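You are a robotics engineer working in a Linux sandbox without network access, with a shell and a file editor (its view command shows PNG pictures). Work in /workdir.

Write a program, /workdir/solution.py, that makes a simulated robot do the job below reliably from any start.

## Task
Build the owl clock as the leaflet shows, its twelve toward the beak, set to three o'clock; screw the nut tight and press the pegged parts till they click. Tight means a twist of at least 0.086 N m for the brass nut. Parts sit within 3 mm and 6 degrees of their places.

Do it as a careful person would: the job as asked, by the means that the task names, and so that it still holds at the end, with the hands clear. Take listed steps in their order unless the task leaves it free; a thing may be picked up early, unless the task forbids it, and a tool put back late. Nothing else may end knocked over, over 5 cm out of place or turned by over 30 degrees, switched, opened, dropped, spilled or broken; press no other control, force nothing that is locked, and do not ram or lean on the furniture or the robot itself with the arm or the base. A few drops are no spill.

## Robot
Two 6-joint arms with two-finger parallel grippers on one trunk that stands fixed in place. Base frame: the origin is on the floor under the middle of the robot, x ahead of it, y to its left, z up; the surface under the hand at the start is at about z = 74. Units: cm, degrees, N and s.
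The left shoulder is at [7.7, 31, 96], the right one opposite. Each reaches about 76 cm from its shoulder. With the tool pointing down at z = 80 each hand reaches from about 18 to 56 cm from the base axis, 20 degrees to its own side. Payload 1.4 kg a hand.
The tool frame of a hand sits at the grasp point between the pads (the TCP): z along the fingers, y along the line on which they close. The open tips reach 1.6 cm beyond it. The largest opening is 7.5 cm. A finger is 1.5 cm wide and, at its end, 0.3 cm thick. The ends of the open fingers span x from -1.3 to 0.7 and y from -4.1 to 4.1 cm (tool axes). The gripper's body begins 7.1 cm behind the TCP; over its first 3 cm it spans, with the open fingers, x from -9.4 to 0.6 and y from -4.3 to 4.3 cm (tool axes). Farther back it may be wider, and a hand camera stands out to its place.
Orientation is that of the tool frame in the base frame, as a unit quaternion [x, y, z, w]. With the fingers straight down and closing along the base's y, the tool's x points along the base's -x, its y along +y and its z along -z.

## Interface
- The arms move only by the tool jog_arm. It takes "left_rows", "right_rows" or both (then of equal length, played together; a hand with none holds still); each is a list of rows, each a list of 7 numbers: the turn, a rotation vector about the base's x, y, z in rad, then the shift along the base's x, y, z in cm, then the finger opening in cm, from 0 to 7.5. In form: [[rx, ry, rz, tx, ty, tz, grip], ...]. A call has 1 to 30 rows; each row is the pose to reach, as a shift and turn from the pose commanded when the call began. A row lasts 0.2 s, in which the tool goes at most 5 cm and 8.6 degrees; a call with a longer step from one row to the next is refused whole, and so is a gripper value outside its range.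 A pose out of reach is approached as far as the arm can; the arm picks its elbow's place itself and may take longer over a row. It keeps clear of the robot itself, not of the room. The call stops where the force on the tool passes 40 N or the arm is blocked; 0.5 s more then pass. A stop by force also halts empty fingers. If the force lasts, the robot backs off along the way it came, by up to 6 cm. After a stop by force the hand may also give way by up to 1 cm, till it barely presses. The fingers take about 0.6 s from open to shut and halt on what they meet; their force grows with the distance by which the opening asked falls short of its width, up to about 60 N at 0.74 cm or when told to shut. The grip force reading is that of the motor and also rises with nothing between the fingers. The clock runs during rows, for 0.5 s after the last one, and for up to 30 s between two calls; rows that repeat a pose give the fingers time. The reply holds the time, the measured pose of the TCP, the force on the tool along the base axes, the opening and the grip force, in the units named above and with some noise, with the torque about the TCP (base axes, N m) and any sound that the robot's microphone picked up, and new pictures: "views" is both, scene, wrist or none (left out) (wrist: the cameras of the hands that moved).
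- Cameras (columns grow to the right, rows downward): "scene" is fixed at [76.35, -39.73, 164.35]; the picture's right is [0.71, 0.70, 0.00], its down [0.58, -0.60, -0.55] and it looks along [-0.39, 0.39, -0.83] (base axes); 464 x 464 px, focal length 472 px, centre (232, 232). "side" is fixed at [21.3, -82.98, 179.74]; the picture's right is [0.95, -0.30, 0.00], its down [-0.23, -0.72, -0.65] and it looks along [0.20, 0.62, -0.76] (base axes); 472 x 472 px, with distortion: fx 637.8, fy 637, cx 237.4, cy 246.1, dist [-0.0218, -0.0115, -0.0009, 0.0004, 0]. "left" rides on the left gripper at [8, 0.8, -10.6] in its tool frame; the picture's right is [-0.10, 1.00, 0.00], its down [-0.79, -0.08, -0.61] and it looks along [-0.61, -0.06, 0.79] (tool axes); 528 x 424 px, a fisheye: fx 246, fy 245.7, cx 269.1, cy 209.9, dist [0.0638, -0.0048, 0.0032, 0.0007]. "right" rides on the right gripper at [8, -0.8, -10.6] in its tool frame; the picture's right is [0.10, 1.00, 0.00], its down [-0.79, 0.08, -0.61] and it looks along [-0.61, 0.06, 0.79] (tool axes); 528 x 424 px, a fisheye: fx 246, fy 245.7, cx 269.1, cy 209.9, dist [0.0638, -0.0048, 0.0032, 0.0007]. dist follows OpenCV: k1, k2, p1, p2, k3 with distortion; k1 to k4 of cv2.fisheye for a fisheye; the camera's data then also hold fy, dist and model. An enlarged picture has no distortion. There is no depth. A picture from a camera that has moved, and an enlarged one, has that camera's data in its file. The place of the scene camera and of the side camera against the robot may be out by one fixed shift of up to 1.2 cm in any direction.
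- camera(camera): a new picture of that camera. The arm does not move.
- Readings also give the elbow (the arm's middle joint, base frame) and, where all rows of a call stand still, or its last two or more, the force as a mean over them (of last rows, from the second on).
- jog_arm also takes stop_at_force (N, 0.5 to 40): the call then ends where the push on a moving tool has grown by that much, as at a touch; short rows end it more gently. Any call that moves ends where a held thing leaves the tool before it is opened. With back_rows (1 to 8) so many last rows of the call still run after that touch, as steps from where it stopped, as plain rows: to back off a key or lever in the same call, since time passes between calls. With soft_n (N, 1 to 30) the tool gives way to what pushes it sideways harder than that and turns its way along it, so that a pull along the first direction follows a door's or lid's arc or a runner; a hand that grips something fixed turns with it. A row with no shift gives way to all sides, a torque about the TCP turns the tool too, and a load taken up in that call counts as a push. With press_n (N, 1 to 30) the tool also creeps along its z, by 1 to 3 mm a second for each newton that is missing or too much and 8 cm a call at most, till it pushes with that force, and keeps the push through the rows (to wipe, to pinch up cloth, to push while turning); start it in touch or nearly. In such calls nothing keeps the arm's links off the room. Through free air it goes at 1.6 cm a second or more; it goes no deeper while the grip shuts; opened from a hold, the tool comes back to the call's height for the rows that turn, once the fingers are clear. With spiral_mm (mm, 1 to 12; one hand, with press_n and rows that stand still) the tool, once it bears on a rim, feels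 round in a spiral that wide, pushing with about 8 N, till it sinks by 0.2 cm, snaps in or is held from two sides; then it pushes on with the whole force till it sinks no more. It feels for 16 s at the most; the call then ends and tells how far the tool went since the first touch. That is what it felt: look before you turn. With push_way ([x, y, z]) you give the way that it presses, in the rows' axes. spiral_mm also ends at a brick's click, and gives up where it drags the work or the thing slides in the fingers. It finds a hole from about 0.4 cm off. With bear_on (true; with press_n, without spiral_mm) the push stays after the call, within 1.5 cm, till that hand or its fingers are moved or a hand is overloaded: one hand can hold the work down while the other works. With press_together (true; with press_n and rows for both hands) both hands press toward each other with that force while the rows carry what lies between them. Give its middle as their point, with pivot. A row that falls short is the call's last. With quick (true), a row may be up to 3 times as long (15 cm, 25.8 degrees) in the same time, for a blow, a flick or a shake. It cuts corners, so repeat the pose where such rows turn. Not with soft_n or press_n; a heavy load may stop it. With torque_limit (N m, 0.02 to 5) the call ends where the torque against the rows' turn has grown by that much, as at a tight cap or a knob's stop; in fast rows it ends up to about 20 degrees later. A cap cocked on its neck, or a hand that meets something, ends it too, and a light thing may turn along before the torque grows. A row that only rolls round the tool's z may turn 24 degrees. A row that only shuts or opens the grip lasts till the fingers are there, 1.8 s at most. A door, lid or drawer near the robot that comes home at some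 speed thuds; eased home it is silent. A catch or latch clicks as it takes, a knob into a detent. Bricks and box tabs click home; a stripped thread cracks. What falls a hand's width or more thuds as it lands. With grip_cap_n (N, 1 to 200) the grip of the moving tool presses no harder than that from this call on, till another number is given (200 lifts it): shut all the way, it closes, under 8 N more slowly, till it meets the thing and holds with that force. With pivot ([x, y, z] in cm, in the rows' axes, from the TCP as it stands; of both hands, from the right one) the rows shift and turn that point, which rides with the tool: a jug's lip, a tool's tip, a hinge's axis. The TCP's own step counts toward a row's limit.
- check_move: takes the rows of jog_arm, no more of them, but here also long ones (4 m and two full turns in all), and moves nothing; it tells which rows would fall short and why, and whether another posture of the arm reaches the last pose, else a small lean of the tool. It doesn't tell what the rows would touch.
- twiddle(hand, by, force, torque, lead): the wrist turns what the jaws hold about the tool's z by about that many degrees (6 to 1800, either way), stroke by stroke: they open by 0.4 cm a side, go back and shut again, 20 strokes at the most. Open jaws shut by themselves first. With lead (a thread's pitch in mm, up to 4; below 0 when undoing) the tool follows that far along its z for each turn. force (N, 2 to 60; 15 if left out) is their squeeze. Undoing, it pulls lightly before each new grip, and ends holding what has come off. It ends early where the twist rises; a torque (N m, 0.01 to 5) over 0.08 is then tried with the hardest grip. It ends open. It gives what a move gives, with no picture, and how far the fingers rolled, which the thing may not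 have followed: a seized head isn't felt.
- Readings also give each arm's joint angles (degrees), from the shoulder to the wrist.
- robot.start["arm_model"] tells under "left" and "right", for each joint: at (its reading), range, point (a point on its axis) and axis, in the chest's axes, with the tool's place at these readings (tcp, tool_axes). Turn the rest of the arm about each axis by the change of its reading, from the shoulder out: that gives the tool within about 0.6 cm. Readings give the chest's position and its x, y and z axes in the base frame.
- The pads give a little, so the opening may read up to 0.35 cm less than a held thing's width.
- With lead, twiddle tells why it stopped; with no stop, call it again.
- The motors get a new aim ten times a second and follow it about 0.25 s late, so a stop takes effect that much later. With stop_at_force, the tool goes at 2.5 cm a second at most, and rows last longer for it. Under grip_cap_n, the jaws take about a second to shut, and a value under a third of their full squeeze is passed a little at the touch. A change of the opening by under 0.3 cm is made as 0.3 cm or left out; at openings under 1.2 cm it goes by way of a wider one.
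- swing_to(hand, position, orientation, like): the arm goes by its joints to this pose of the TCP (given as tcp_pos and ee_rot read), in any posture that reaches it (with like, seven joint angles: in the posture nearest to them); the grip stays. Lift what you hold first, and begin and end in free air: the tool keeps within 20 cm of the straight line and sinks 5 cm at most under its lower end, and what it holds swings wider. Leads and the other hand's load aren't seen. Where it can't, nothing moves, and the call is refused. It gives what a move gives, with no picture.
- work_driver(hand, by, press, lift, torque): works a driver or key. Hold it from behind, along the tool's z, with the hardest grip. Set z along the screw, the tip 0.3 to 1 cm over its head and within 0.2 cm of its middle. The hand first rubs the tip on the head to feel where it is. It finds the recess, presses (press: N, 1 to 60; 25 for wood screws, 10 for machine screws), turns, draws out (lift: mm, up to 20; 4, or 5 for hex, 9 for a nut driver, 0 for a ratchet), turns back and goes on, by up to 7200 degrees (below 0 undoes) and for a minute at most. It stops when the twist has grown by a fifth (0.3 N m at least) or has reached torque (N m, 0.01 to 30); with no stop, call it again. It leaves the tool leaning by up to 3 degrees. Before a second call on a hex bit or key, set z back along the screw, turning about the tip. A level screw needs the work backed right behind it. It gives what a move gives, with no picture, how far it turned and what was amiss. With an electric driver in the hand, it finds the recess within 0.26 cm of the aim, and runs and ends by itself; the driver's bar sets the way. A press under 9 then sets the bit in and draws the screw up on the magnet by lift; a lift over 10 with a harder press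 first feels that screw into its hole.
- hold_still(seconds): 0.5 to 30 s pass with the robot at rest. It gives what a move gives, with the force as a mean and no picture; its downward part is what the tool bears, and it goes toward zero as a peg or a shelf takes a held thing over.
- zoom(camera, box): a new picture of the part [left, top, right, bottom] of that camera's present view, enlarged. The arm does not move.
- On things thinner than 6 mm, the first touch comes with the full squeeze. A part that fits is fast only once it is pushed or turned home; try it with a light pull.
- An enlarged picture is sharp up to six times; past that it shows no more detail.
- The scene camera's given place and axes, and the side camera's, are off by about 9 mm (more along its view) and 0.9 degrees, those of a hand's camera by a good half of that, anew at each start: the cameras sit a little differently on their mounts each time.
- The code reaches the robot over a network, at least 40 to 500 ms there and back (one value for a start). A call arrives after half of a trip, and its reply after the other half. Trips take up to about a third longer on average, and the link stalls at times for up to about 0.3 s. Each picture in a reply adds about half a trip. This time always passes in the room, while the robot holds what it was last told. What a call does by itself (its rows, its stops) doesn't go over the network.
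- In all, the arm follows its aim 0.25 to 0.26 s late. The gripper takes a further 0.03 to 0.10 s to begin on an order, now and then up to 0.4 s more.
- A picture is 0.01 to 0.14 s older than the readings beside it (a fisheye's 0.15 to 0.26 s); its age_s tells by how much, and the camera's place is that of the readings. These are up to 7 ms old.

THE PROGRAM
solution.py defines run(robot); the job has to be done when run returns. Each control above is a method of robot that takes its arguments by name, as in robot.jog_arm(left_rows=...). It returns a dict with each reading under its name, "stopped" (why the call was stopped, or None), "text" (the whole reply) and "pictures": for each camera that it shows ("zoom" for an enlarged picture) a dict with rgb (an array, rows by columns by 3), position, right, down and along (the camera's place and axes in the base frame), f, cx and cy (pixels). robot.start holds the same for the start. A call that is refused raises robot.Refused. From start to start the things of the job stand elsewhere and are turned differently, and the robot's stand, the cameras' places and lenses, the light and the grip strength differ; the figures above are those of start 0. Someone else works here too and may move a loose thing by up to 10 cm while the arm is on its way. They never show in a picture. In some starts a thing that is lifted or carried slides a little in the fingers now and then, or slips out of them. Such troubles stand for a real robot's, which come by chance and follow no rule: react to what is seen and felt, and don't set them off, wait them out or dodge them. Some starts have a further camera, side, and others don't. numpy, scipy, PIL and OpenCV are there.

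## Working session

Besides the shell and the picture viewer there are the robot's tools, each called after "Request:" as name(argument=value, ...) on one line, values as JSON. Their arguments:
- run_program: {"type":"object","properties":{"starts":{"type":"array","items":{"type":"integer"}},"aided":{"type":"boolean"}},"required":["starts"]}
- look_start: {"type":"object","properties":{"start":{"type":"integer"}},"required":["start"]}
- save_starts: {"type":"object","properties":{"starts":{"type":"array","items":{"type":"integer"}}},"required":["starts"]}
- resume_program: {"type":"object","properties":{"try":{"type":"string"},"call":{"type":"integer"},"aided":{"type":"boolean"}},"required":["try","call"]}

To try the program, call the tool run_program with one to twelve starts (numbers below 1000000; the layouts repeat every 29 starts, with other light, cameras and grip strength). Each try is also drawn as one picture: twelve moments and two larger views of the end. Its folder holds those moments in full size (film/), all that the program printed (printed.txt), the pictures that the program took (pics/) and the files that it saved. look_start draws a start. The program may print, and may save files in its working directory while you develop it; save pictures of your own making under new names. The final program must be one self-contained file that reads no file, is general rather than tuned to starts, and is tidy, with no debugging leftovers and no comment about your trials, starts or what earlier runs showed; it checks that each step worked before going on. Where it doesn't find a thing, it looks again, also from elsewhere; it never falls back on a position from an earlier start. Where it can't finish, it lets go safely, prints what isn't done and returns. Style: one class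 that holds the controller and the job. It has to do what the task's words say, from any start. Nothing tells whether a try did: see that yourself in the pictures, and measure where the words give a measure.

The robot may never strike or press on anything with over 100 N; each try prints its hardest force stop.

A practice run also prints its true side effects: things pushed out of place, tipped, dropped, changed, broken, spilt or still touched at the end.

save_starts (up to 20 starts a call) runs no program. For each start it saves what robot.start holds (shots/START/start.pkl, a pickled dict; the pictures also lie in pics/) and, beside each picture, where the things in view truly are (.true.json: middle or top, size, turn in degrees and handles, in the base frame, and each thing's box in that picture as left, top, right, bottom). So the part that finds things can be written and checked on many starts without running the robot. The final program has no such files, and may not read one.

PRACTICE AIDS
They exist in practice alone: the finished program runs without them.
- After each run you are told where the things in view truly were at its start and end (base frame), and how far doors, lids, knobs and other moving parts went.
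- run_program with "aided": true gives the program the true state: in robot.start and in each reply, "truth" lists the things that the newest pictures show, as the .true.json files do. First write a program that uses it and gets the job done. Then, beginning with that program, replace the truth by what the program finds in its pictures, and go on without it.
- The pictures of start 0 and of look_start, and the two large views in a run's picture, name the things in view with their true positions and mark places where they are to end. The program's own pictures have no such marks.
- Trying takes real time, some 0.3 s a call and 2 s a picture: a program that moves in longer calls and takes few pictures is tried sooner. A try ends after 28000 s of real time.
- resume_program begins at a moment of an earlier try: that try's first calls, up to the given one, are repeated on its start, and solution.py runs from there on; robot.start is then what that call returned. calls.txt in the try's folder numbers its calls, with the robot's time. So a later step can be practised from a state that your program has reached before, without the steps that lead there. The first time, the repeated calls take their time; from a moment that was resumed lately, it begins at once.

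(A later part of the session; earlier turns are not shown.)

```bash
cd /workdir; ls; wc -l src/*.py
```

```text
__pycache__
build.py
dev.py
devdrop.py
devfall.py
devsol.py
dips.py
ds.py
ed.py
exp.py
final.py
hov.py
kin.py
lay.py
lg.py
log.txt
m1.py
m10.py
m11.py
m12.py
m13.py
m14.py
m15.py
m2.py
m3.py
m4.py
m5.py
m6.py
m7.py
m8.py
m9.py
mont.py
pc.py
pics
runs
same.py
shapes.py
shots
solution.py
src
start0
t1.py
t10.py
t11.py
t12.py
t13.py
t14.py
t15.py
t16.py
t17.py
t18.py
t19.py
t2.py
t20.py
t21.py
t22.py
t3.py
t4.py
t5.py
t5b.py
t6.py
t7.py
t8.py
t9.py
t9b.py
t9c.py
tmp
vis.py
   132 src/a_geometry.py
   159 src/b_models.py
   331 src/c_pictures.py
   116 src/c_task.py
   401 src/d_controller.py
   346 src/e_planning.py
   176 src/f_finding.py
   431 src/g_handling.py
   131 src/h_job.py
  2223 total
```

```bash
cd /workdir; cat src/a_geometry.py src/b_models.py
```

```text
"""Builds the owl clock with two soft arms, guided by the hand cameras.

Every thing has a small model made of convex solids. Fitting a model's edges to a picture gives
its pose; a Kalman filter joins these fits into the places of the things and the errors of the
arms. Units: cm, rad and N, unless a name says degrees.
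"""
import contextlib
import itertools
from types import SimpleNamespace as Record

import cv2
import numpy as np
from scipy.spatial import ConvexHull
from scipy.spatial.transform import Rotation

DEG = np.pi / 180
TABLE = 74.0
HANDS = ('left', 'right')
# No change, then a tiny change of each of six numbers, for taking slopes.
TINY = 1e-4
PROBES = np.vstack([np.zeros(6), TINY * np.eye(6)])


# ------------------------------------------------------------------ poses

def unit(v):
    return v / (np.linalg.norm(v, axis=-1, keepdims=True) + 1e-12)


def wrap(angle):
    return (angle + np.pi) % (2 * np.pi) - np.pi


def pose(shift=(0, 0, 0), turn=(0, 0, 0)):
    """A 4x4 pose from a shift and a rotation vector or matrix."""
    turn = np.asarray(turn, float)
    T = np.eye(4)
    T[:3, :3] = turn if turn.ndim == 2 else cv2.Rodrigues(turn)[0]
    T[:3, 3] = shift
    return T


def spin(axis, angle):
    """Poses that turn about the x (0), y (1) or z (2) axis; the angle may be an array."""
    i, j = (axis + 1) % 3, (axis + 2) % 3
    T = np.zeros(np.shape(angle) + (4, 4)) + np.eye(4)
    T[..., i, i] = T[..., j, j] = np.cos(angle)
    T[..., j, i] = np.sin(angle)
    T[..., i, j] = -T[..., j, i]
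    return T


def flat(x=0., y=0., z=0., yaw=0.):
    T = spin(2, yaw)
    T[:3, 3] = x, y, z
    return T


def inverse(T):
    return pose(-T[:3, :3].T @ T[:3, 3], T[:3, :3].T)


def apply(T, points):
    return np.asarray(points, float) @ T[:3, :3].T + T[:3, 3]


def turn_of(R):
    return Rotation.from_matrix(R[:3, :3]).as_rotvec()


def yaw_of(T):
    return np.arctan2(T[1, 0], T[0, 0])


def bearing(start, end):
    """The level direction from one point to another."""
    return np.arctan2(end[1] - start[1], end[0] - start[0])


def nudge(T, step):
    """T moved by a shift and a turn given in its own axes."""
    return T @ pose(step[:3], step[3:])


def step_between(A, B):
    """The step with which nudge takes A to B."""
    D = inverse(A) @ B
    return np.r_[D[:3, 3], turn_of(D)]


def raised(T, height):
    return flat(z=height) @ T


# ------------------------------------------------------------------ the arm's geometry

DOWN = np.diag([-1., 1, -1, 1])
SHOULDER_OFFSET, UPPER_ARM, FOREARM, ELBOW_BEND, WRIST_LINK = 2.0, 26.4, 25.224, 13.761 * DEG, 7.4
WRIST_IN_TOOL = np.array([-4.4, 0, -16.63])


def forward(shoulder, q):
    """The tool's pose at the joint angles q."""
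    pitch = np.cumsum(q[1:4]) - [0, ELBOW_BEND, 0]
    links = np.array([UPPER_ARM, FOREARM, WRIST_LINK])
    T = spin(1, pitch[2] - np.pi) @ spin(0, q[4] - np.pi / 2) @ spin(2, q[5]) @ DOWN
    T[:3, 3] = [SHOULDER_OFFSET + links @ np.sin(pitch), 0, links @ np.cos(pitch)] - T[:3, :3] @ WRIST_IN_TOOL
    return flat(*shoulder, -q[0]) @ T


def backward(shoulder, T):
    """Joint angles for one tool pose or many, and by how many cm each lies within reach."""
    wrist = T[..., :3, 3] + T[..., :3, :3] @ WRIST_IN_TOOL - shoulder
    q1 = -np.arctan2(wrist[..., 1], wrist[..., 0])
    M = spin(2, q1) @ T @ DOWN
    pitch = np.pi + np.arctan2(M[..., 0, 2], M[..., 2, 2])
    q5 = np.pi / 2 - np.arcsin(np.clip(M[..., 1, 2], -1, 1))
    q6 = np.arctan2(M[..., 1, 0], M[..., 1, 1])
    out = np.hypot(wrist[..., 0], wrist[..., 1]) - SHOULDER_OFFSET - WRIST_LINK * np.sin(pitch)
    up = wrist[..., 2] - WRIST_LINK * np.cos(pitch)
    span = np.hypot(out, up)
    bend = np.arccos(np.clip((span ** 2 - UPPER_ARM ** 2 - FOREARM ** 2) / (2 * UPPER_ARM * FOREARM), -1, .999))
    q2 = np.arctan2(out, up) - np.arctan2(FOREARM * np.sin(bend), UPPER_ARM + FOREARM * np.cos(bend))
    q3 = bend + ELBOW_BEND
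    return np.stack([q1, q2, q3, pitch - q2 - q3, q5, q6], -1), UPPER_ARM + FOREARM - span


def upright(x, y, z, yaw=0., lean=0.):
    """A tool pose pointing down, its fingers leaning forward in the direction yaw."""
    return flat(x, y, z, yaw) @ spin(1, -lean) @ DOWN


# ------------------------------------------------------------------ models of the things

def oval(x, y, a, b=None, n=32):
    t = (np.arange(n) + .5) * 2 * np.pi / n
    k = 2 / (1 + np.cos(np.pi / n))
    return np.c_[x + a * k * np.cos(t), y + (b or a) * k * np.sin(t)]


def circle(radius, n=32):
    return oval(0, 0, radius, n=n)


def box(x, y, a, b=None):
    return np.array([[1, 1], [-1, 1], [-1, -1], [1, -1]]) * [a, b or a] + [x, y]


def mirrored(*outlines):
    half = np.vstack(outlines)
    return np.vstack([half, half * [-1, 1]])


def stack(outline, *levels):
    """The corners of an outline repeated at some heights; a level (z, k) also scales it by k."""
    outline = np.asarray(outline, float)
    middle = (outline.max(0) + outline.min(0)) / 2
    levels = [level if isinstance(level, tuple) else (level, 1.) for level in levels]
    return np.vstack([np.c_[middle + (outline - middle) * k, np.full(len(outline), z)] for z, k in levels])


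def solid(tint, corners, lines='outline', pitch=.15, opaque=True):
    """A convex solid with sample points along its edges.

    lines says which edges show: its 'outline', the rim of its 'top', the mouth of a 'hole', or
    the 'waist' of a recess.
    """
    corners = np.asarray(corners, float)
    hull = ConvexHull(corners)
    normals = hull.equations[:, :3]
    face, corner = np.divmod(np.arange(3 * len(normals)), 3)
    other = hull.neighbors[face, corner]
    sharp = (face < other) & ((normals[face] * normals[other]).sum(1) < .999999)
    face, corner, other = face[sharp], corner[sharp], other[sharp]
    start, end = (corners[hull.simplices[face, (corner + k) % 3]] for k in (1, 2))
    swap = normals[face, 2] > normals[other, 2]
    lower, upper = np.where(swap, other, face), np.where(swap, face, other)
    counts = np.ceil(np.linalg.norm(end - start, axis=1) / pitch).astype(int).clip(1)
    edge = np.repeat(np.arange(len(counts)), counts)
    share = (np.concatenate([np.arange(n) for n in counts]) + .5) / counts[edge]
    planes = np.unique(hull.equations.round(6), axis=0)
    middle = (corners.max(0) + corners.min(0)) / 2
    return Record(tint=tint, lines=lines, corners=corners, planes=planes, middle=middle,
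                  opaque=opaque and lines in ('outline', 'top'),
                  radius=np.linalg.norm(corners - middle, axis=1).max(),
                  points=start[edge] + (end - start)[edge] * share[:, None], along=unit(end - start)[edge],
                  lower=normals[lower][edge], upper=normals[upper][edge])


def middle_of(model):
    corners = np.vstack([body.corners for body in model])[:, :2]
    return (corners.max(0) + corners.min(0)) / 2


def hole(tint, outline, z):
    return solid(tint, stack(outline, z - .01, z), 'hole')


def board_model():
    ear = np.vstack([oval(8.2, 17.96, .43, n=16), [[8.82, 12], [4., 15.4]]])
    plates = oval(0, 0, 11.8, 10.5, 64), oval(0, 11, 9.2, 5.8, 48), ear, ear * [-1, 1]
    model = [solid('blue', stack(outline, 0, 1.2), 'top', .5) for outline in plates]
    walls = [box(0, -2.87, 3.02, .15)]
    pegs = [stack(box(0, 8.3, .34), 1.2, 1.8, (2.1, .8))]
    for side in (-1, 1):
        walls += [box(side * 2.87, 0, .15, 2.72), box(side * 1.97, 2.87, 1.05, .15)]
        pegs += [stack(oval(side * 8.8, y, .28, n=12), 1.2, 1.87, (2.1, .8)) for y in (2.6, -1.2)]
        pegs += [stack(box(side * 3.4, -8.1, .34), 1.2, 1.8, (2.1, .8)),
                 stack(oval(side * 3.6, 11.5, .385, n=12), 1.2, 2.7, (2.9, .8))]
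    return (model + [solid('warm', stack(wall, 1.2, 1.83), pitch=.4) for wall in walls]
            + [solid('warm', peg, pitch=.2) for peg in pegs])


def hand_model(tint, widths, lengths, bore):
    blade = mirrored([[widths[0], .5], [widths[1], lengths[0]], [.02, lengths[1]]])
    return [solid(tint, stack(circle(.787), 0, .74, (.8, .93))), solid(tint, stack(blade, 0, .25)),
            hole('light', circle(bore, 12), .8)]


def gripper_model(gap):
    """The two fingers, in the tool's frame."""
    knee = [[.796, 0, -1.222], [.796, .753, -1.222], [-2.398, 0, -1.222], [-2.398, .376, -1.222]]
    tip = [[.779, .009, 1.47], [.779, .279, 1.47], [-.292, .009, 1.508], [-.292, .279, 1.508], [-1.378, 0, .272]]
    root = [[.6, .2, -7], [.864, 3.106, -7], [-7.473, .396, -7], [-3, 3, -7]]
    return [solid('dark', (np.array(corners) + [0, gap / 2, 0]) * [1, side, 1], pitch=pitch)
            for side in (-1, 1) for corners, pitch in ((tip + knee, .1), (knee + root, .4))]


def thinned(points, pitch):
    return points[np.unique((points / pitch).round(), axis=0, return_index=True)[1]]


FINGER_POINTS = thinned(np.vstack([body.points[body.points[:, 2] > -5] for body in gripper_model(0)[2:]]), .35)
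GRIPPER_FRONT = np.linspace([-9.4, -4.3, -7.1], [-9.4, 4.3, -7.1], 9)
GRIPPER_BODY = [solid('dark', stack(box(-4.4, 0, 5, 5), -25, -7.1), pitch=9)]

# A part's origin lies under its hole, and its y axis points to the owl's head when it is in place.
MODELS = dict(
    board=board_model(),
    wing=[solid('navy', stack(np.vstack([oval(0, 1.702, 1.794, 2.396), oval(0, -.763, 1.739, 2.871),
                                         oval(0, -5.406, .288, n=12)]), 0, .9), pitch=.25),
          hole('light', oval(0, 1.9, .336, n=12), .9), hole('light', oval(0, -1.9, .336, n=12), .9)],
    foot=[solid('warm', stack(mirrored(oval(.974, .806, .287, n=12), oval(1.484, -.809, .287, n=12)), 0, .9)),
          *[solid('warm', stack(oval(x, -1.197, .588, n=20), 0, .83)) for x in (-1.246, 0, 1.246)],
          hole('light', box(0, 0, .392), .9)],
    beak=[solid('warm', stack(mirrored(oval(1.187, .705, .178, n=12), oval(0, -1.754, .178, n=12)), 0, 1.2)),
          hole('light', box(0, 0, .392), 1.2)],
    eye=[solid('any', stack(circle(2.6, 48), (0, .977), .06, .84, (.9, .977)), pitch=.4),
         hole('shade', circle(2.605, 48), .84), hole('white', circle(.436, 16), .9)],
    pupil=[solid('dark', stack(circle(1.193), 0, .92, (1.13, .85), (1.3, .55), (1.4, .1)))],
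    movement=[solid('dark', stack(box(0, 0, 2.55), 0, 1.6), pitch=.25),
              solid('white', stack(box(0, 3.25, .77, .7), .3, 1.), 'top'),
              solid('brass', stack(circle(.495, 16), 1.6, 2.66, (2.9, .8)), pitch=.1),
              solid('any', stack(circle(.29, 12), 2.9, 3.65, (3.74, .8)), pitch=.1),
              solid('brass', stack(circle(.176, 12), 3.74, 5.01, (5.2, .6)), pitch=.1)],
    face=[solid('warm', stack(circle(6.104, 64), 0, 1.23, (1.4, .972)), pitch=.4, opaque=False),
          solid('warm', stack(circle(5.507, 64), .382, 1.259), 'waist', .4),
          solid('red', stack([[0, 3.198], [.573, 2.231], [-.573, 2.231]], .382, .39), 'top', .1, opaque=False),
          hole('white', circle(.548, 16), .382), solid(None, stack(circle(6.), 0, .36), pitch=9)],
    nut=[solid('brass', stack(circle(1.21), (0, .941), .578, (.8, .91)), pitch=.3),
         hole('any', circle(1.1), .8), hole('any', circle(.53, 16), .8)],
    hour=hand_model('dark', (.393, .56), (2.296, 3.474), .299),
    minute=hand_model('red', (.298, .422), (3.784, 4.961), .197),
    cap=[solid('brass', stack(circle(.652), 0, .697, (1.1, .609)), pitch=.1)])
TWELVE_MARK = 2
SHAFT_ABOVE_FACE = MODELS['movement'][2:] + [solid(None, stack(circle(3), 1.5, 2.), pitch=9)]
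FACE_COLOURS = [solid('white', stack(circle(6.), 0, .38), pitch=9), MODELS['face'][TWELVE_MARK],
                *[solid('warm', stack(oval(x, y, .5, n=6), 0, 1.4), pitch=9) for x, y in circle(5.8, 48)]]
WAIST = .45


def fallen(kind, bore, quarters):
    """A pupil or cap, turned by quarters about its waist, so that its dome points along x or down."""
    body, = MODELS[kind]
    T = spin(1, quarters * np.pi / 2) @ flat(z=-WAIST)
    T = raised(T, -apply(T, body.corners)[:, 2].min())
    return [solid(body.tint, apply(T, body.corners), pitch=.15),
            solid('shade', apply(T, stack(circle(bore, 16), -.02, -.01)), pitch=.1, opaque=False)]


FALLEN = {f'{state} {kind}': fallen(kind, bore, quarters) for kind, bore in (('pupil', .435), ('cap', .2))
          for state, quarters in (('toppled', 1), ('overturned', 2))}
MODELS |= FALLEN
ROUND, POINTERS = ('eye', 'pupil', 'nut', 'cap', 'overturned pupil', 'overturned cap'), ('hour', 'minute')


def own_kind(kind):
    """The kind of part, however it lies."""
    return kind.split()[-1]
```

```bash
cd /workdir; cat src/c_pictures.py src/c_task.py
```

```text
# ------------------------------------------------------------------ pictures

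TINTS = dict(
    blue=lambda r, g, b: (b - r) / (r + b + 300) * 4,
    warm=lambda r, g, b: (r - b) / (r + b + 20) * 2,
    brass=lambda r, g, b: (g - b) / (g + b + 20) * 2,
    red=lambda r, g, b: (r - g) / (r + g + 20) * 2,
    navy=lambda r, g, b: -np.log(r + g + 40) * 1.5,
    dark=lambda r, g, b: -np.log(np.maximum(np.maximum(r, g), b) + 20),
    light=lambda r, g, b: np.log(np.maximum(np.maximum(r, g), b) + 20),
    any=lambda r, g, b: np.log(r + g + b + 60),
    shade=lambda r, g, b: -np.log(r + g + b + 60),
    white=lambda r, g, b: np.log(np.minimum(np.minimum(r, g), b) + 20) * 2)
FADING = 'any', 'shade'
# How many pixels aside an edge is sought in each round of a fit.
NEAR, FAR = (10, 6, 4, 3), (16, 10, 6, 4, 3)


def tone(tint, colours):
    """A measure that is higher on a solid of this tint than beside it; 'any' may also be lower."""
    return TINTS[tint](*np.moveaxis(colours, -1, 0))


def contrast(tint, within, beside):
    return np.abs(within - beside) if tint == 'any' else within - beside


def fisheye_radius(picture, angle):
    return angle * np.polyval([*picture['dist'][::-1], 1], angle ** 2)


def project(picture, points):
    """The pixels at which points, given in the camera's frame, show."""
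    focal = [picture['f'], picture.get('fy', picture['f'])]
    if picture.get('model') == 'fisheye':
        aside = np.linalg.norm(points[..., :2], axis=-1, keepdims=True) + 1e-9
        plane = points[..., :2] / aside * fisheye_radius(picture, np.arctan2(aside, points[..., 2:]))
    else:
        plane = points[..., :2] / np.maximum(points[..., 2:], 1e-3)
    return plane * focal + [picture['cx'], picture['cy']]


def sample(image, pixels):
    pixels = (pixels - .5).astype('f4')
    return cv2.remap(image, pixels[..., 0], pixels[..., 1], cv2.INTER_LINEAR, borderMode=cv2.BORDER_REPLICATE)


def inside(picture, points, border=4):
    pixels = project(picture, points)
    size = np.array(picture['rgb'].shape[1::-1])
    ahead = points[..., 2] > .3 * np.linalg.norm(points, axis=-1)
    return ahead & (pixels > border).all(-1) & (pixels < size - border).all(-1)


def hidden_by(body, eye, points, margin, also_behind=False):
    """Which lines of sight from the eye to the points pass through a solid grown by the margin."""
    length = np.linalg.norm(points - eye, axis=1)
    way = (points - eye) / length[:, None]
    near = np.linalg.norm(np.cross(way, body.middle - eye), axis=1) < body.radius + 2 * max(margin, 0)
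    hidden = np.zeros(len(points), bool)
    if near.any():
        rate = way[near] @ body.planes[:, :3].T
        depth = (margin - body.planes[:, 3] - body.planes[:, :3] @ eye) / np.where(np.abs(rate) < 1e-9, 1e-9, rate)
        enter, leave = np.where(rate < 0, depth, 0).max(1), np.where(rate >= 0, depth, 1e9).min(1)
        hidden[near] = (enter < leave) & (also_behind | (enter < length[near] - 2.5 * max(margin, 0) - .02))
    return hidden


def subset(record, keep):
    return Record(**{name: values[keep] for name, values in vars(record).items()})


def visible_edges(picture, model, T, screens=()):
    """The edge points of a model at T that show past the screens (model, pose, margin).

    All poses are given in the camera's frame.
    """
    eye = inverse(T)[:3, 3]
    parts = []
    for index, body in enumerate(model):
        if body.tint is None:
            continue
        lower, upper = (((eye - body.points) * normal).sum(1) > 0 for normal in (body.lower, body.upper))
        top = (body.upper[:, 2] > .999) & upper
        recess = body.lines in ('hole', 'waist')
        if body.lines == 'waist':
            shows = top & lower | (body.lower[:, 2] < -.999) & ~lower & ~upper
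        else:
            shows = lower != upper if body.lines == 'outline' else top
        keep = np.flatnonzero(shows)
        for other in model:
            if other is not body and other.opaque and len(keep):
                merges = other.tint == body.tint and not recess
                margin = -.02 if recess or other.tint is None else .08
                keep = keep[~hidden_by(other, eye, body.points[keep], margin, merges)]
        outward = (body.lower + body.upper)[keep]
        outward[top[keep] | recess, 2] = 0
        parts.append((body.points[keep], body.along[keep], unit(outward) * (-1 if recess else 1),
                      np.full(len(keep), index)))
    edges = Record(**dict(zip(('points', 'along', 'outward', 'body'), map(np.concatenate, zip(*parts)))))
    keep = inside(picture, apply(T, edges.points))
    for screen, place, margin in screens:
        back = inverse(place)
        points = apply(back @ T, edges.points)
        for body in screen:
            if body.opaque:
                keep &= ~hidden_by(body, back[:3, 3], points, margin)
    return subset(edges, keep)


def edge_normals(picture, edges, T):
    """The pixels of edge points, and the directions along and out of the edge in the picture."""
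    pixels = project(picture, apply(T, edges.points))
    along = unit(project(picture, apply(T, edges.points + .01 * edges.along)) - pixels)
    outward = project(picture, apply(T, edges.points + .01 * edges.outward)) - pixels
    normal = along[:, ::-1] * [1, -1]
    return pixels, along, normal * np.where((outward * normal).sum(1) < 0, -1, 1)[:, None]


def find_edges(picture, model, edges, T, reach):
    """Seeks each edge point across its edge, up to reach pixels: its pixel, normal and clearness."""
    pixels, along, normal = edge_normals(picture, edges, T)
    pad = 8
    offsets = np.arange(-2 * reach - pad, 2 * reach + pad + 1) / 2
    lines = pixels[:, None] + offsets[None, :, None] * normal[:, None]
    colours = sum(sample(picture['smooth'], lines + k * along[:, None]) for k in (-1, 0, 1)) / 3
    drop = np.zeros((len(pixels), len(offsets) - 2 * pad))
    for index in np.unique(edges.body):
        own, tint = edges.body == index, model[index].tint
        tones = tone(tint, colours[own])
        drop[own] = contrast(tint, tones[:, pad - 3:-pad - 3], tones[:, pad + 3:-pad + 3])
    best = (drop * np.exp(-.5 * (offsets[pad:-pad] / (.9 * reach)) ** 2)).argmax(1)
    row = np.arange(len(pixels))
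    clearness = np.clip(drop[row, best] / .12 - 1, 0, 1)
    change = unit(colours[row, best + pad + 4] - colours[row, best + pad - 4])
    slope = np.maximum((np.gradient(colours, axis=1) * change[:, None]).sum(2), 0) ** 2
    shift = offsets[best + pad]
    for _ in range(3):
        weight = slope * np.exp(-.5 * ((offsets - shift[:, None]) / 1.3) ** 2)
        shift = (weight * offsets).sum(1) / (weight.sum(1) + 1e-9)
    return pixels + shift[:, None] * normal, normal, clearness


def fit_edges(picture, model, guess, spread, screens=(), start=None, reaches=NEAR):
    """Fits a model's pose to a picture; spread is the covariance of the step from the guess.

    Returns the pose, the step, what the picture alone tells of it (information and evidence),
    and as a score the share of the edge points that lie on an edge. Edges of some tints may fade.
    """
    prior = np.linalg.inv(spread)
    step = np.zeros(6) if start is None else step_between(guess, start)
    for reach in reaches:
        T = nudge(guess, step)
        edges = visible_edges(picture, model, T, screens)
        if len(edges.body) < 8:
            return Record(pose=T, step=step, score=0., count=0, edges=edges, good=np.zeros(len(edges.body), bool))
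        found, normal, clearness = find_edges(picture, model, edges, T, reach)
        misses = [((project(picture, apply(nudge(guess, step + change), edges.points)) - found) * normal).sum(1)
                  for change in PROBES]
        miss, slope = misses[0], (np.array(misses[1:]) - misses[0]).T / TINY
        noise = np.hypot(.4, .012 * picture['f'] / np.linalg.norm(apply(T, edges.points), axis=1))
        change = np.zeros(6)
        for blur in np.geomspace(.7 * reach, max(.3, reach / 7), 6):
            scale = np.maximum(blur, 1.3 * noise)
            weight = clearness / (1 + ((miss + slope @ change) / scale) ** 2) ** 2
            weight = weight * min(1., 40 / max(weight.sum(), 1e-9)) / (noise * scale / 1.3)
            information = slope.T @ (slope * weight[:, None])
            change = -np.linalg.solve(information + prior, slope.T @ (weight * miss) + prior @ step)
        step = step + change
    good = (np.abs(miss + slope @ change) < 2.4 * noise) & (clearness > .5)
    due = (clearness > .5) | np.array([body.tint not in FADING for body in model])[edges.body]
    return Record(pose=nudge(guess, step), step=step, information=information, evidence=(information + prior) @ step,
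                  score=good.sum() / max(due.sum(), .6 * len(due), 14), count=good.sum(), edges=edges, good=good)


def search_plane(picture, model, guess, span, turns=(0.,), screens=()):
    """The pose, shifted by up to span in the guess's own plane and turned, whose edges stand out most."""
    size = picture['f'] / np.linalg.norm(guess[:3, 3])
    pitch = max(span / 14, 1 / size)
    gap = max(1.3, pitch * size)
    blurred = cv2.GaussianBlur(picture['smooth'], (0, 0), gap / 2)
    tones = {tint: tone(tint, blurred) for tint in {body.tint for body in model} - {None}}
    line = np.arange(-span, span + pitch / 2, pitch)
    shifts = np.array([(x, y, 0) for x in line for y in line])
    middle = flat(*middle_of(model))
    best = -1., guess
    for turn in turns:
        T = guess @ middle @ flat(yaw=turn) @ inverse(middle)
        edges = visible_edges(picture, model, T, screens)
        edges = subset(edges, slice(None, None, 1 + len(edges.body) // 120))
        if len(edges.body) < 8:
            continue
        normal = gap * edge_normals(picture, edges, T)[2]
        pixels = project(picture, apply(T, edges.points) + (shifts @ guess[:3, :3].T)[:, None])
        merit = np.zeros(len(shifts))
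        for index in np.unique(edges.body):
            own, tint = edges.body == index, model[index].tint
            drop = contrast(tint, *(sample(tones[tint], pixels[:, own] + side * normal[own]) for side in (-1, 1)))
            merit += np.clip(drop / .3, -.7, 1).sum(1) / len(own)
        if merit.max() > best[0]:
            best = merit.max(), pose(guess[:3, :3] @ shifts[merit.argmax()]) @ T
    return best[1]


def tab_marks(picture, T, screens):
    """For each quarter turn of the movement at T, how sharp the picture is where its tab would be.

    The shiny tab may take on the table's colour. Only on the far side can it also lack a bright edge.
    """
    body, tab, *shaft = MODELS['movement']
    light = tone('any', picture['smooth'])
    size = picture['f'] / np.linalg.norm(T[:3, 3])
    sharp = np.abs(cv2.GaussianBlur(light, (0, 0), .025 * size) - cv2.GaussianBlur(light, (0, 0), .06 * size))
    sharp = cv2.dilate(sharp, np.ones((int(.25 * size) + 1,) * 2))
    marks = np.zeros(4)
    for quarter in range(4):
        turned = T @ flat(yaw=quarter * np.pi / 2)
        points = apply(turned, visible_edges(picture, [tab], turned).points)
        for model, place, margin in [([body, *shaft], T, 0), *screens]:
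            back = inverse(place)
            for other in model:
                points = points[~hidden_by(other, back[:3, 3], apply(back, points), .3 + margin, True)]
        if len(points) > 3:
            marks[quarter] = np.percentile(sample(sharp, project(picture, points)[None]), 80)
        eye = inverse(turned)[:3, 3]
        if eye[1] < -abs(eye[0]) or len(points) <= 3:
            marks[quarter] = max(marks[quarter], .02)
    return marks


# ------------------------------------------------------------------ the table seen from above

MAP_CELL, MAP_CORNER, MAP_SHAPE = .2, np.array([0, -75]), (475, 825)
MAP_POINTS = np.dstack([*np.indices(MAP_SHAPE) * MAP_CELL, np.zeros(MAP_SHAPE)]) + [*MAP_CORNER, TABLE + .5]
# Each part's colour, and the area in square cm that it takes up in a slanting view.
LOOKS = dict(wing=('navy', 27), foot=('warm', 12), beak=('warm', 8.5), eye=('white', 20), pupil=('dark', 6.2),
             movement=('dark', 33), face=('warm', 135), nut=('warm', 5.4), hour=('dark', 5.2), minute=('warm', 6.4),
             cap=('warm', 2.2))
TINT_COLOURS = dict(brass='warm', red='warm', any='white')


def map_cells(points):
    cells = np.round((points[..., :2] - MAP_CORNER) / MAP_CELL).astype(int)
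    return np.clip(cells, 0, np.array(MAP_SHAPE) - 1)


def sighted(eye, point, z):
    """Where a part that rests at a height lies, if a map of the table shows it at a point."""
    return (point + (eye - point) * (z - TABLE) / (eye[2] - point[2]))[:2]


def grown(mask, width):
    size = 2 * int(round(width / MAP_CELL)) + 1
    return cv2.dilate(mask, cv2.getStructuringElement(cv2.MORPH_ELLIPSE, (size, size)))


def covered(picture, screens, colour=None):
    """The pixels that the screens take up, or their solids of one colour."""
    mask = np.zeros(picture['rgb'].shape[:2], 'u1')
    for model, place, _ in screens:
        for body in model:
            points = apply(place, np.vstack([body.points, body.corners]))
            points = points[points[:, 2] > .5]
            if len(points) > 2 and colour in (None, TINT_COLOURS.get(body.tint, body.tint)):
                cv2.fillConvexPoly(mask, cv2.convexHull(project(picture, points).astype('i4')), 255)
    return cv2.dilate(mask, np.ones((7, 7)))


def top_view(picture, camera, screens, known=()):
    """Maps of where the picture shows, past the screens, bare table and colours other than the known things'."""
    points = apply(inverse(camera), MAP_POINTS)
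    pixels = project(picture, points)
    clear = inside(picture, points) & (sample(covered(picture, screens), pixels) == 0)
    clear &= np.linalg.norm(points, axis=2) < 64
    shown = clear & (sample(covered(picture, known), pixels) == 0)
    colours = sample(picture['smooth'], pixels) + 5
    grey = shown & (np.ptp(colours, axis=2) < .3 * colours.max(2)) & (np.abs(MAP_POINTS[..., 0] - 48) < 20)
    table = usual = np.median(colours[grey], axis=0) if grey.any() else np.full(3, 150.)
    for limit in (.25, .15, .1):
        ratio = colours / table
        bare = (shown & (np.abs(ratio.mean(2) - 1) < limit) & (np.ptp(ratio, axis=2) < .1)).astype('f4')[::5, ::5, None]
        total = cv2.GaussianBlur(np.dstack([colours[::5, ::5] * bare, bare]), (0, 0), 4) + 1e-3 * np.r_[usual, 1]
        table = cv2.resize(total[..., :3] / total[..., 3:], MAP_SHAPE[::-1])
    r, g, b = np.moveaxis(colours / table - 1, -1, 0)
    ground = dict(shown=shown, bare=(np.abs(g) < .2) & (np.abs(r - b) < .13), blue=(b - r > .35) & (g > -.33))
    parts = dict(navy=(b - r > .14) & (g < -.33), dark=(g < -.36) & (np.abs(r - b) < .14),
                 white=np.minimum(r, b) > .21, warm=r - b > .2)
    return ({name: (mask & shown).astype('u1') for name, mask in ground.items()}
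            | {name: (mask & clear & (sample(covered(picture, known, name), pixels) == 0)).astype('u1')
               for name, mask in parts.items()})


def find_board(view):
    """The level pose at which the board, less dial and eyes, covers most blue and least bare table, or None."""
    gain = ((view['blue'] | view['navy']).astype('f4') - view['bare'])[::2, ::2]
    shapes = [(plate.corners, 1.) for plate in MODELS['board'][:4]]
    shapes += [(stack(oval(*disc), 0), 0.) for disc in ((0, 0, 6.5), (3.6, 11.5, 2.8), (-3.6, 11.5, 2.8))]
    best = 70 / (2 * MAP_CELL) ** 2, None
    for yaw in np.arange(0, 360, 4) * DEG:
        outline = np.zeros((105, 105), 'f4')
        for corners, weight in shapes:
            cells = apply(flat(yaw=yaw), corners)[:, 1::-1] / (2 * MAP_CELL) + 52.5
            cv2.fillConvexPoly(outline, cv2.convexHull(cells.astype('i4')), weight)
        _, merit, _, (column, row) = cv2.minMaxLoc(cv2.filter2D(gain, -1, outline, borderType=cv2.BORDER_CONSTANT))
        if merit > best[0]:
            best = merit, flat(*MAP_POINTS[2 * row, 2 * column, :2], TABLE, yaw)
    return best[1]


def find_blobs(view):
    """Patches of one colour: the middle of each, the kinds that it may be, and whether it lies free."""
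    ground = view['bare'] | view['blue']
    blobs = []
    for colour in ('navy', 'dark', 'white', 'warm'):
        closed = cv2.morphologyEx(view[colour], cv2.MORPH_CLOSE, np.ones((3, 3)))
        for contour in cv2.findContours(closed, cv2.RETR_LIST, cv2.CHAIN_APPROX_NONE)[0]:
            area = (len(contour) / 2 - cv2.contourArea(contour, True)) * MAP_CELL ** 2
            kinds = [kind for kind, (own, usual) in LOOKS.items() if own == colour and .3 < area / usual < 2.2]
            if not kinds:
                continue
            low, high = np.maximum(contour.min(0)[0] - 8, 0), contour.max(0)[0] + 9
            window = slice(low[1], high[1]), slice(low[0], high[0])
            patch = cv2.drawContours(np.zeros_like(ground[window]), [contour - low], 0, 1, cv2.FILLED)
            ring = grown(patch, 1.4) > grown(patch, .7)
            shown = view['shown'][window][ring]
            free = (shown.mean() > .6 and ground[window][ring].sum() > .7 * shown.sum()
                    and view['shown'][window][patch > 0].mean() > .6)
            blobs.append(Record(middle=MAP_POINTS[window][patch > 0].mean(0), kinds=kinds, area=area, free=free))
    return blobs


# ------------------------------------------------------------------ grasps and places

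def grasp_table(kind):
    """Ways to hold a part: the point between the pads, the fingers' heading, the width, the
    heights between which the pads bear, and a cost."""
    def ways(x, y, headings, width, low, high, cost=0.):
        return [Record(x=x, y=y, heading=h * DEG, width=width, low=low, high=high, cost=cost) for h in headings]

    any_way = range(0, 360, 15)
    if kind == 'board':
        return [way for x, h in ((0, 90), (0, 270), (2, 0), (-2, 180)) for way in ways(x, 0, [h], 6.04, 1.35, 1.83)]
    if kind == 'wing':
        return ways(0, 0, (90, 270), 3.53, .17, .9)
    if kind == 'foot':
        return ways(0, -.35, (0, 180), 2.88, .17, .85) + ways(0, -1.05, (90, 270), 3.66, .17, .85, 1)
    if kind == 'beak':
        return (ways(0, -.53, (0, 180), 2.81, .2, 1.2, .3) + ways(-.22, .24, (64.3, 244.3), 2.49, .2, 1.2)
                + ways(.22, .24, (115.7, 295.7), 2.49, .2, 1.2))
    if kind == 'movement':
        return ways(0, 0, (90, 270), 5.1, 1.12, 1.6) + ways(0, 0, any_way, .99, 1.75, 2.7, 3)
    if kind == 'face':
        return [way for h in any_way for side in (-90, 90)
                for way in ways(5.8 * np.cos(h * DEG), 5.8 * np.sin(h * DEG), [h + side], .6, .58, 1.3)]
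    if kind in POINTERS:
        askew = [abs(np.cos(h * DEG)) for h in any_way]
        return [way for h, share in zip(any_way, askew)
                for way in ways(0, 0, [h], 1.57, *((.17, .75, share) if share < .6 else (.36, .75, 3)))]
    width, high = dict(eye=(5.2, .9), pupil=(2.39, .95), nut=(2.4, .75), cap=(1.29, .75))[kind]
    return ways(0, 0, any_way, width, .17, high)


def tool_on_part(way, lean):
    """The tool's pose in the part's frame, with the pads' bearing patch centred on the grasp point."""
    profile = np.array([[.796, 0, -1.222], [.779, 0, 1.47], [-.292, 0, 1.508], [-1.378, 0, .272]])
    ahead, _, up = apply(upright(0, 0, 0, lean=lean), profile).T
    tip = up.argmin()
    level = up[tip] + .6 * (way.high - way.low)
    middle = (np.interp(level, up[tip::-1], ahead[tip::-1]) + np.interp(level, up[tip:], ahead[tip:])) / 2
    return flat(way.x, way.y, way.low, way.heading) @ upright(-middle, 0, -up[tip], lean=lean)


LEANS = np.array([0, 8, 16, 24, 32, 39, 45, 51]) * DEG
GRASPS = {kind: [Record(**vars(way), lean=lean, tool=tool_on_part(way, lean))
                 for way in grasp_table(kind) for lean in LEANS] for kind in MODELS if kind not in FALLEN}


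def waist_grasp(kind, heading, lean, cost=0.):
    """A grasp of a pupil or cap so near the fingertips that they stay off the table at any lean."""
    corners = MODELS[kind][0].corners
    top = corners[:, 2].max()
    height = top / 2 if 'toppled' in kind else top - WAIST if 'overturned' in kind else WAIST
    return Record(width=np.ptp(corners[:, 1]), low=0., high=height + .3, lean=lean * DEG, cost=cost,
                  tool=upright(0, 0, height, heading * DEG, lean * DEG) @ pose((-.27, 0, -1.24)))


# A fallen part turns by a quarter when it is taken with the first lean and laid down with the second.
RIGHTING_LEANS = -39, 51
GRASPS |= {kind: [waist_grasp(kind, heading, lean, 4 * (lean > 0))
                  for heading in range(0, 360, 15 if kind in ROUND else 180)
                  for lean in (RIGHTING_LEANS[0], 8, 24, 39) if kind in ROUND or heading == 0 or lean > 0]
           for kind in FALLEN}


def touch_table(x, y, z, gap):
    """Ways to set the fingertips on a point of a part."""
    ways = [Record(x=x, y=y, heading=heading * DEG, width=gap, low=z, high=z) for heading in range(0, 360, 15)]
    return [Record(**vars(way), lean=lean, tool=tool_on_part(way, lean)) for way in ways for lean in LEANS]


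def finger_points(*gaps):
    """Points on the fingers at these openings, in the tool's frame."""
    return np.vstack([FINGER_POINTS * [1, side, 1] + [0, side * gap / 2, 0] for gap in gaps for side in (-1, 1)])


def drag_touches(model, way):
    """Ways to slide a part in a direction of its own frame: with the fingers behind it, or their tips in a hole."""
    along = flat(*middle_of(model), 0, way + np.pi)
    behind, aside, up = apply(inverse(along), np.vstack([body.points for body in model])).T
    touches = [touch for touch in touch_table(0, 0, .1, 1.) if abs(np.sin(touch.heading)) < .8]
    for touch in touches:
        x, _, z = apply(touch.tool, finger_points(touch.width)).T
        offset = behind[np.abs(aside) < 1].max() + max(.45 - x[z < .4].min(), -x[z < up.max()].min())
        touch.tool, touch.cost = along @ flat(offset) @ touch.tool, 3 * abs(np.sin(touch.heading))
    holes = [body.middle - [0, 0, .1] for body in model if body.lines == 'hole' and body.radius < .7]
    return touches + [Record(**vars(touch), cost=8.) for middle in holes for touch in touch_table(*middle, 0.)[1::3]
                      if touch.lean > 20 * DEG]


SHAFT_TOP = 6.4


def step(kind, x, y, z, top=SHAFT_TOP, yaw=0.):
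    """One step of the leaflet: a part's place on the board and the top of the peg or shaft that it goes over.

    slack is how far off it may land, sunk how far past the top it is surely on, and stop how high
    above its place it may stand before it is pressed or let go.
    """
    return Record(kind=kind, place=flat(x, y, z, yaw), top=top, part=None, tried=[], drags=[],
                  clicks=kind not in ('eye', 'face', 'nut'), sunk=.23 if kind == 'cap' else .3,
                  slack=dict(movement=.1, face=.25, nut=.2, hour=.12, minute=.08, cap=.07).get(kind, .14),
                  stop=dict(eye=.2, face=.3, nut=.95).get(kind, .5))


def leaflet_steps():
    return [step('wing', 8.8, .7, 1.2, 2.1), step('wing', -8.8, .7, 1.2, 2.1),
            step('foot', 3.4, -8.1, 1.2, 2.1), step('foot', -3.4, -8.1, 1.2, 2.1),
            step('beak', 0, 8.3, 1.2, 2.1),
            step('eye', 3.6, 11.5, 1.2, 2.9), step('eye', -3.6, 11.5, 1.2, 2.9),
            step('pupil', 3.6, 11.5, 2.1, 2.9), step('pupil', -3.6, 11.5, 2.1, 2.9),
            step('movement', 0, 0, 1.2, 1.83), step('face', 0, 0, 2.8), step('nut', 0, 0, 3.2),
            step('hour', 0, 0, 4.1, yaw=-90 * DEG), step('minute', 0, 0, 4.95), step('cap', 0, 0, 5.8)]


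# For a press from above: the height of a part's top, and the opening that straddles its peg or shaft.
TOPS = dict(wing=(.9, 1.2), foot=(.9, 1.), beak=(1.2, 0.), eye=(.9, 2.), pupil=(1.37, 0.), movement=(1.6, 3.4),
            hour=(.8, .8), minute=(.8, .7), cap=(1.1, 0.))
```

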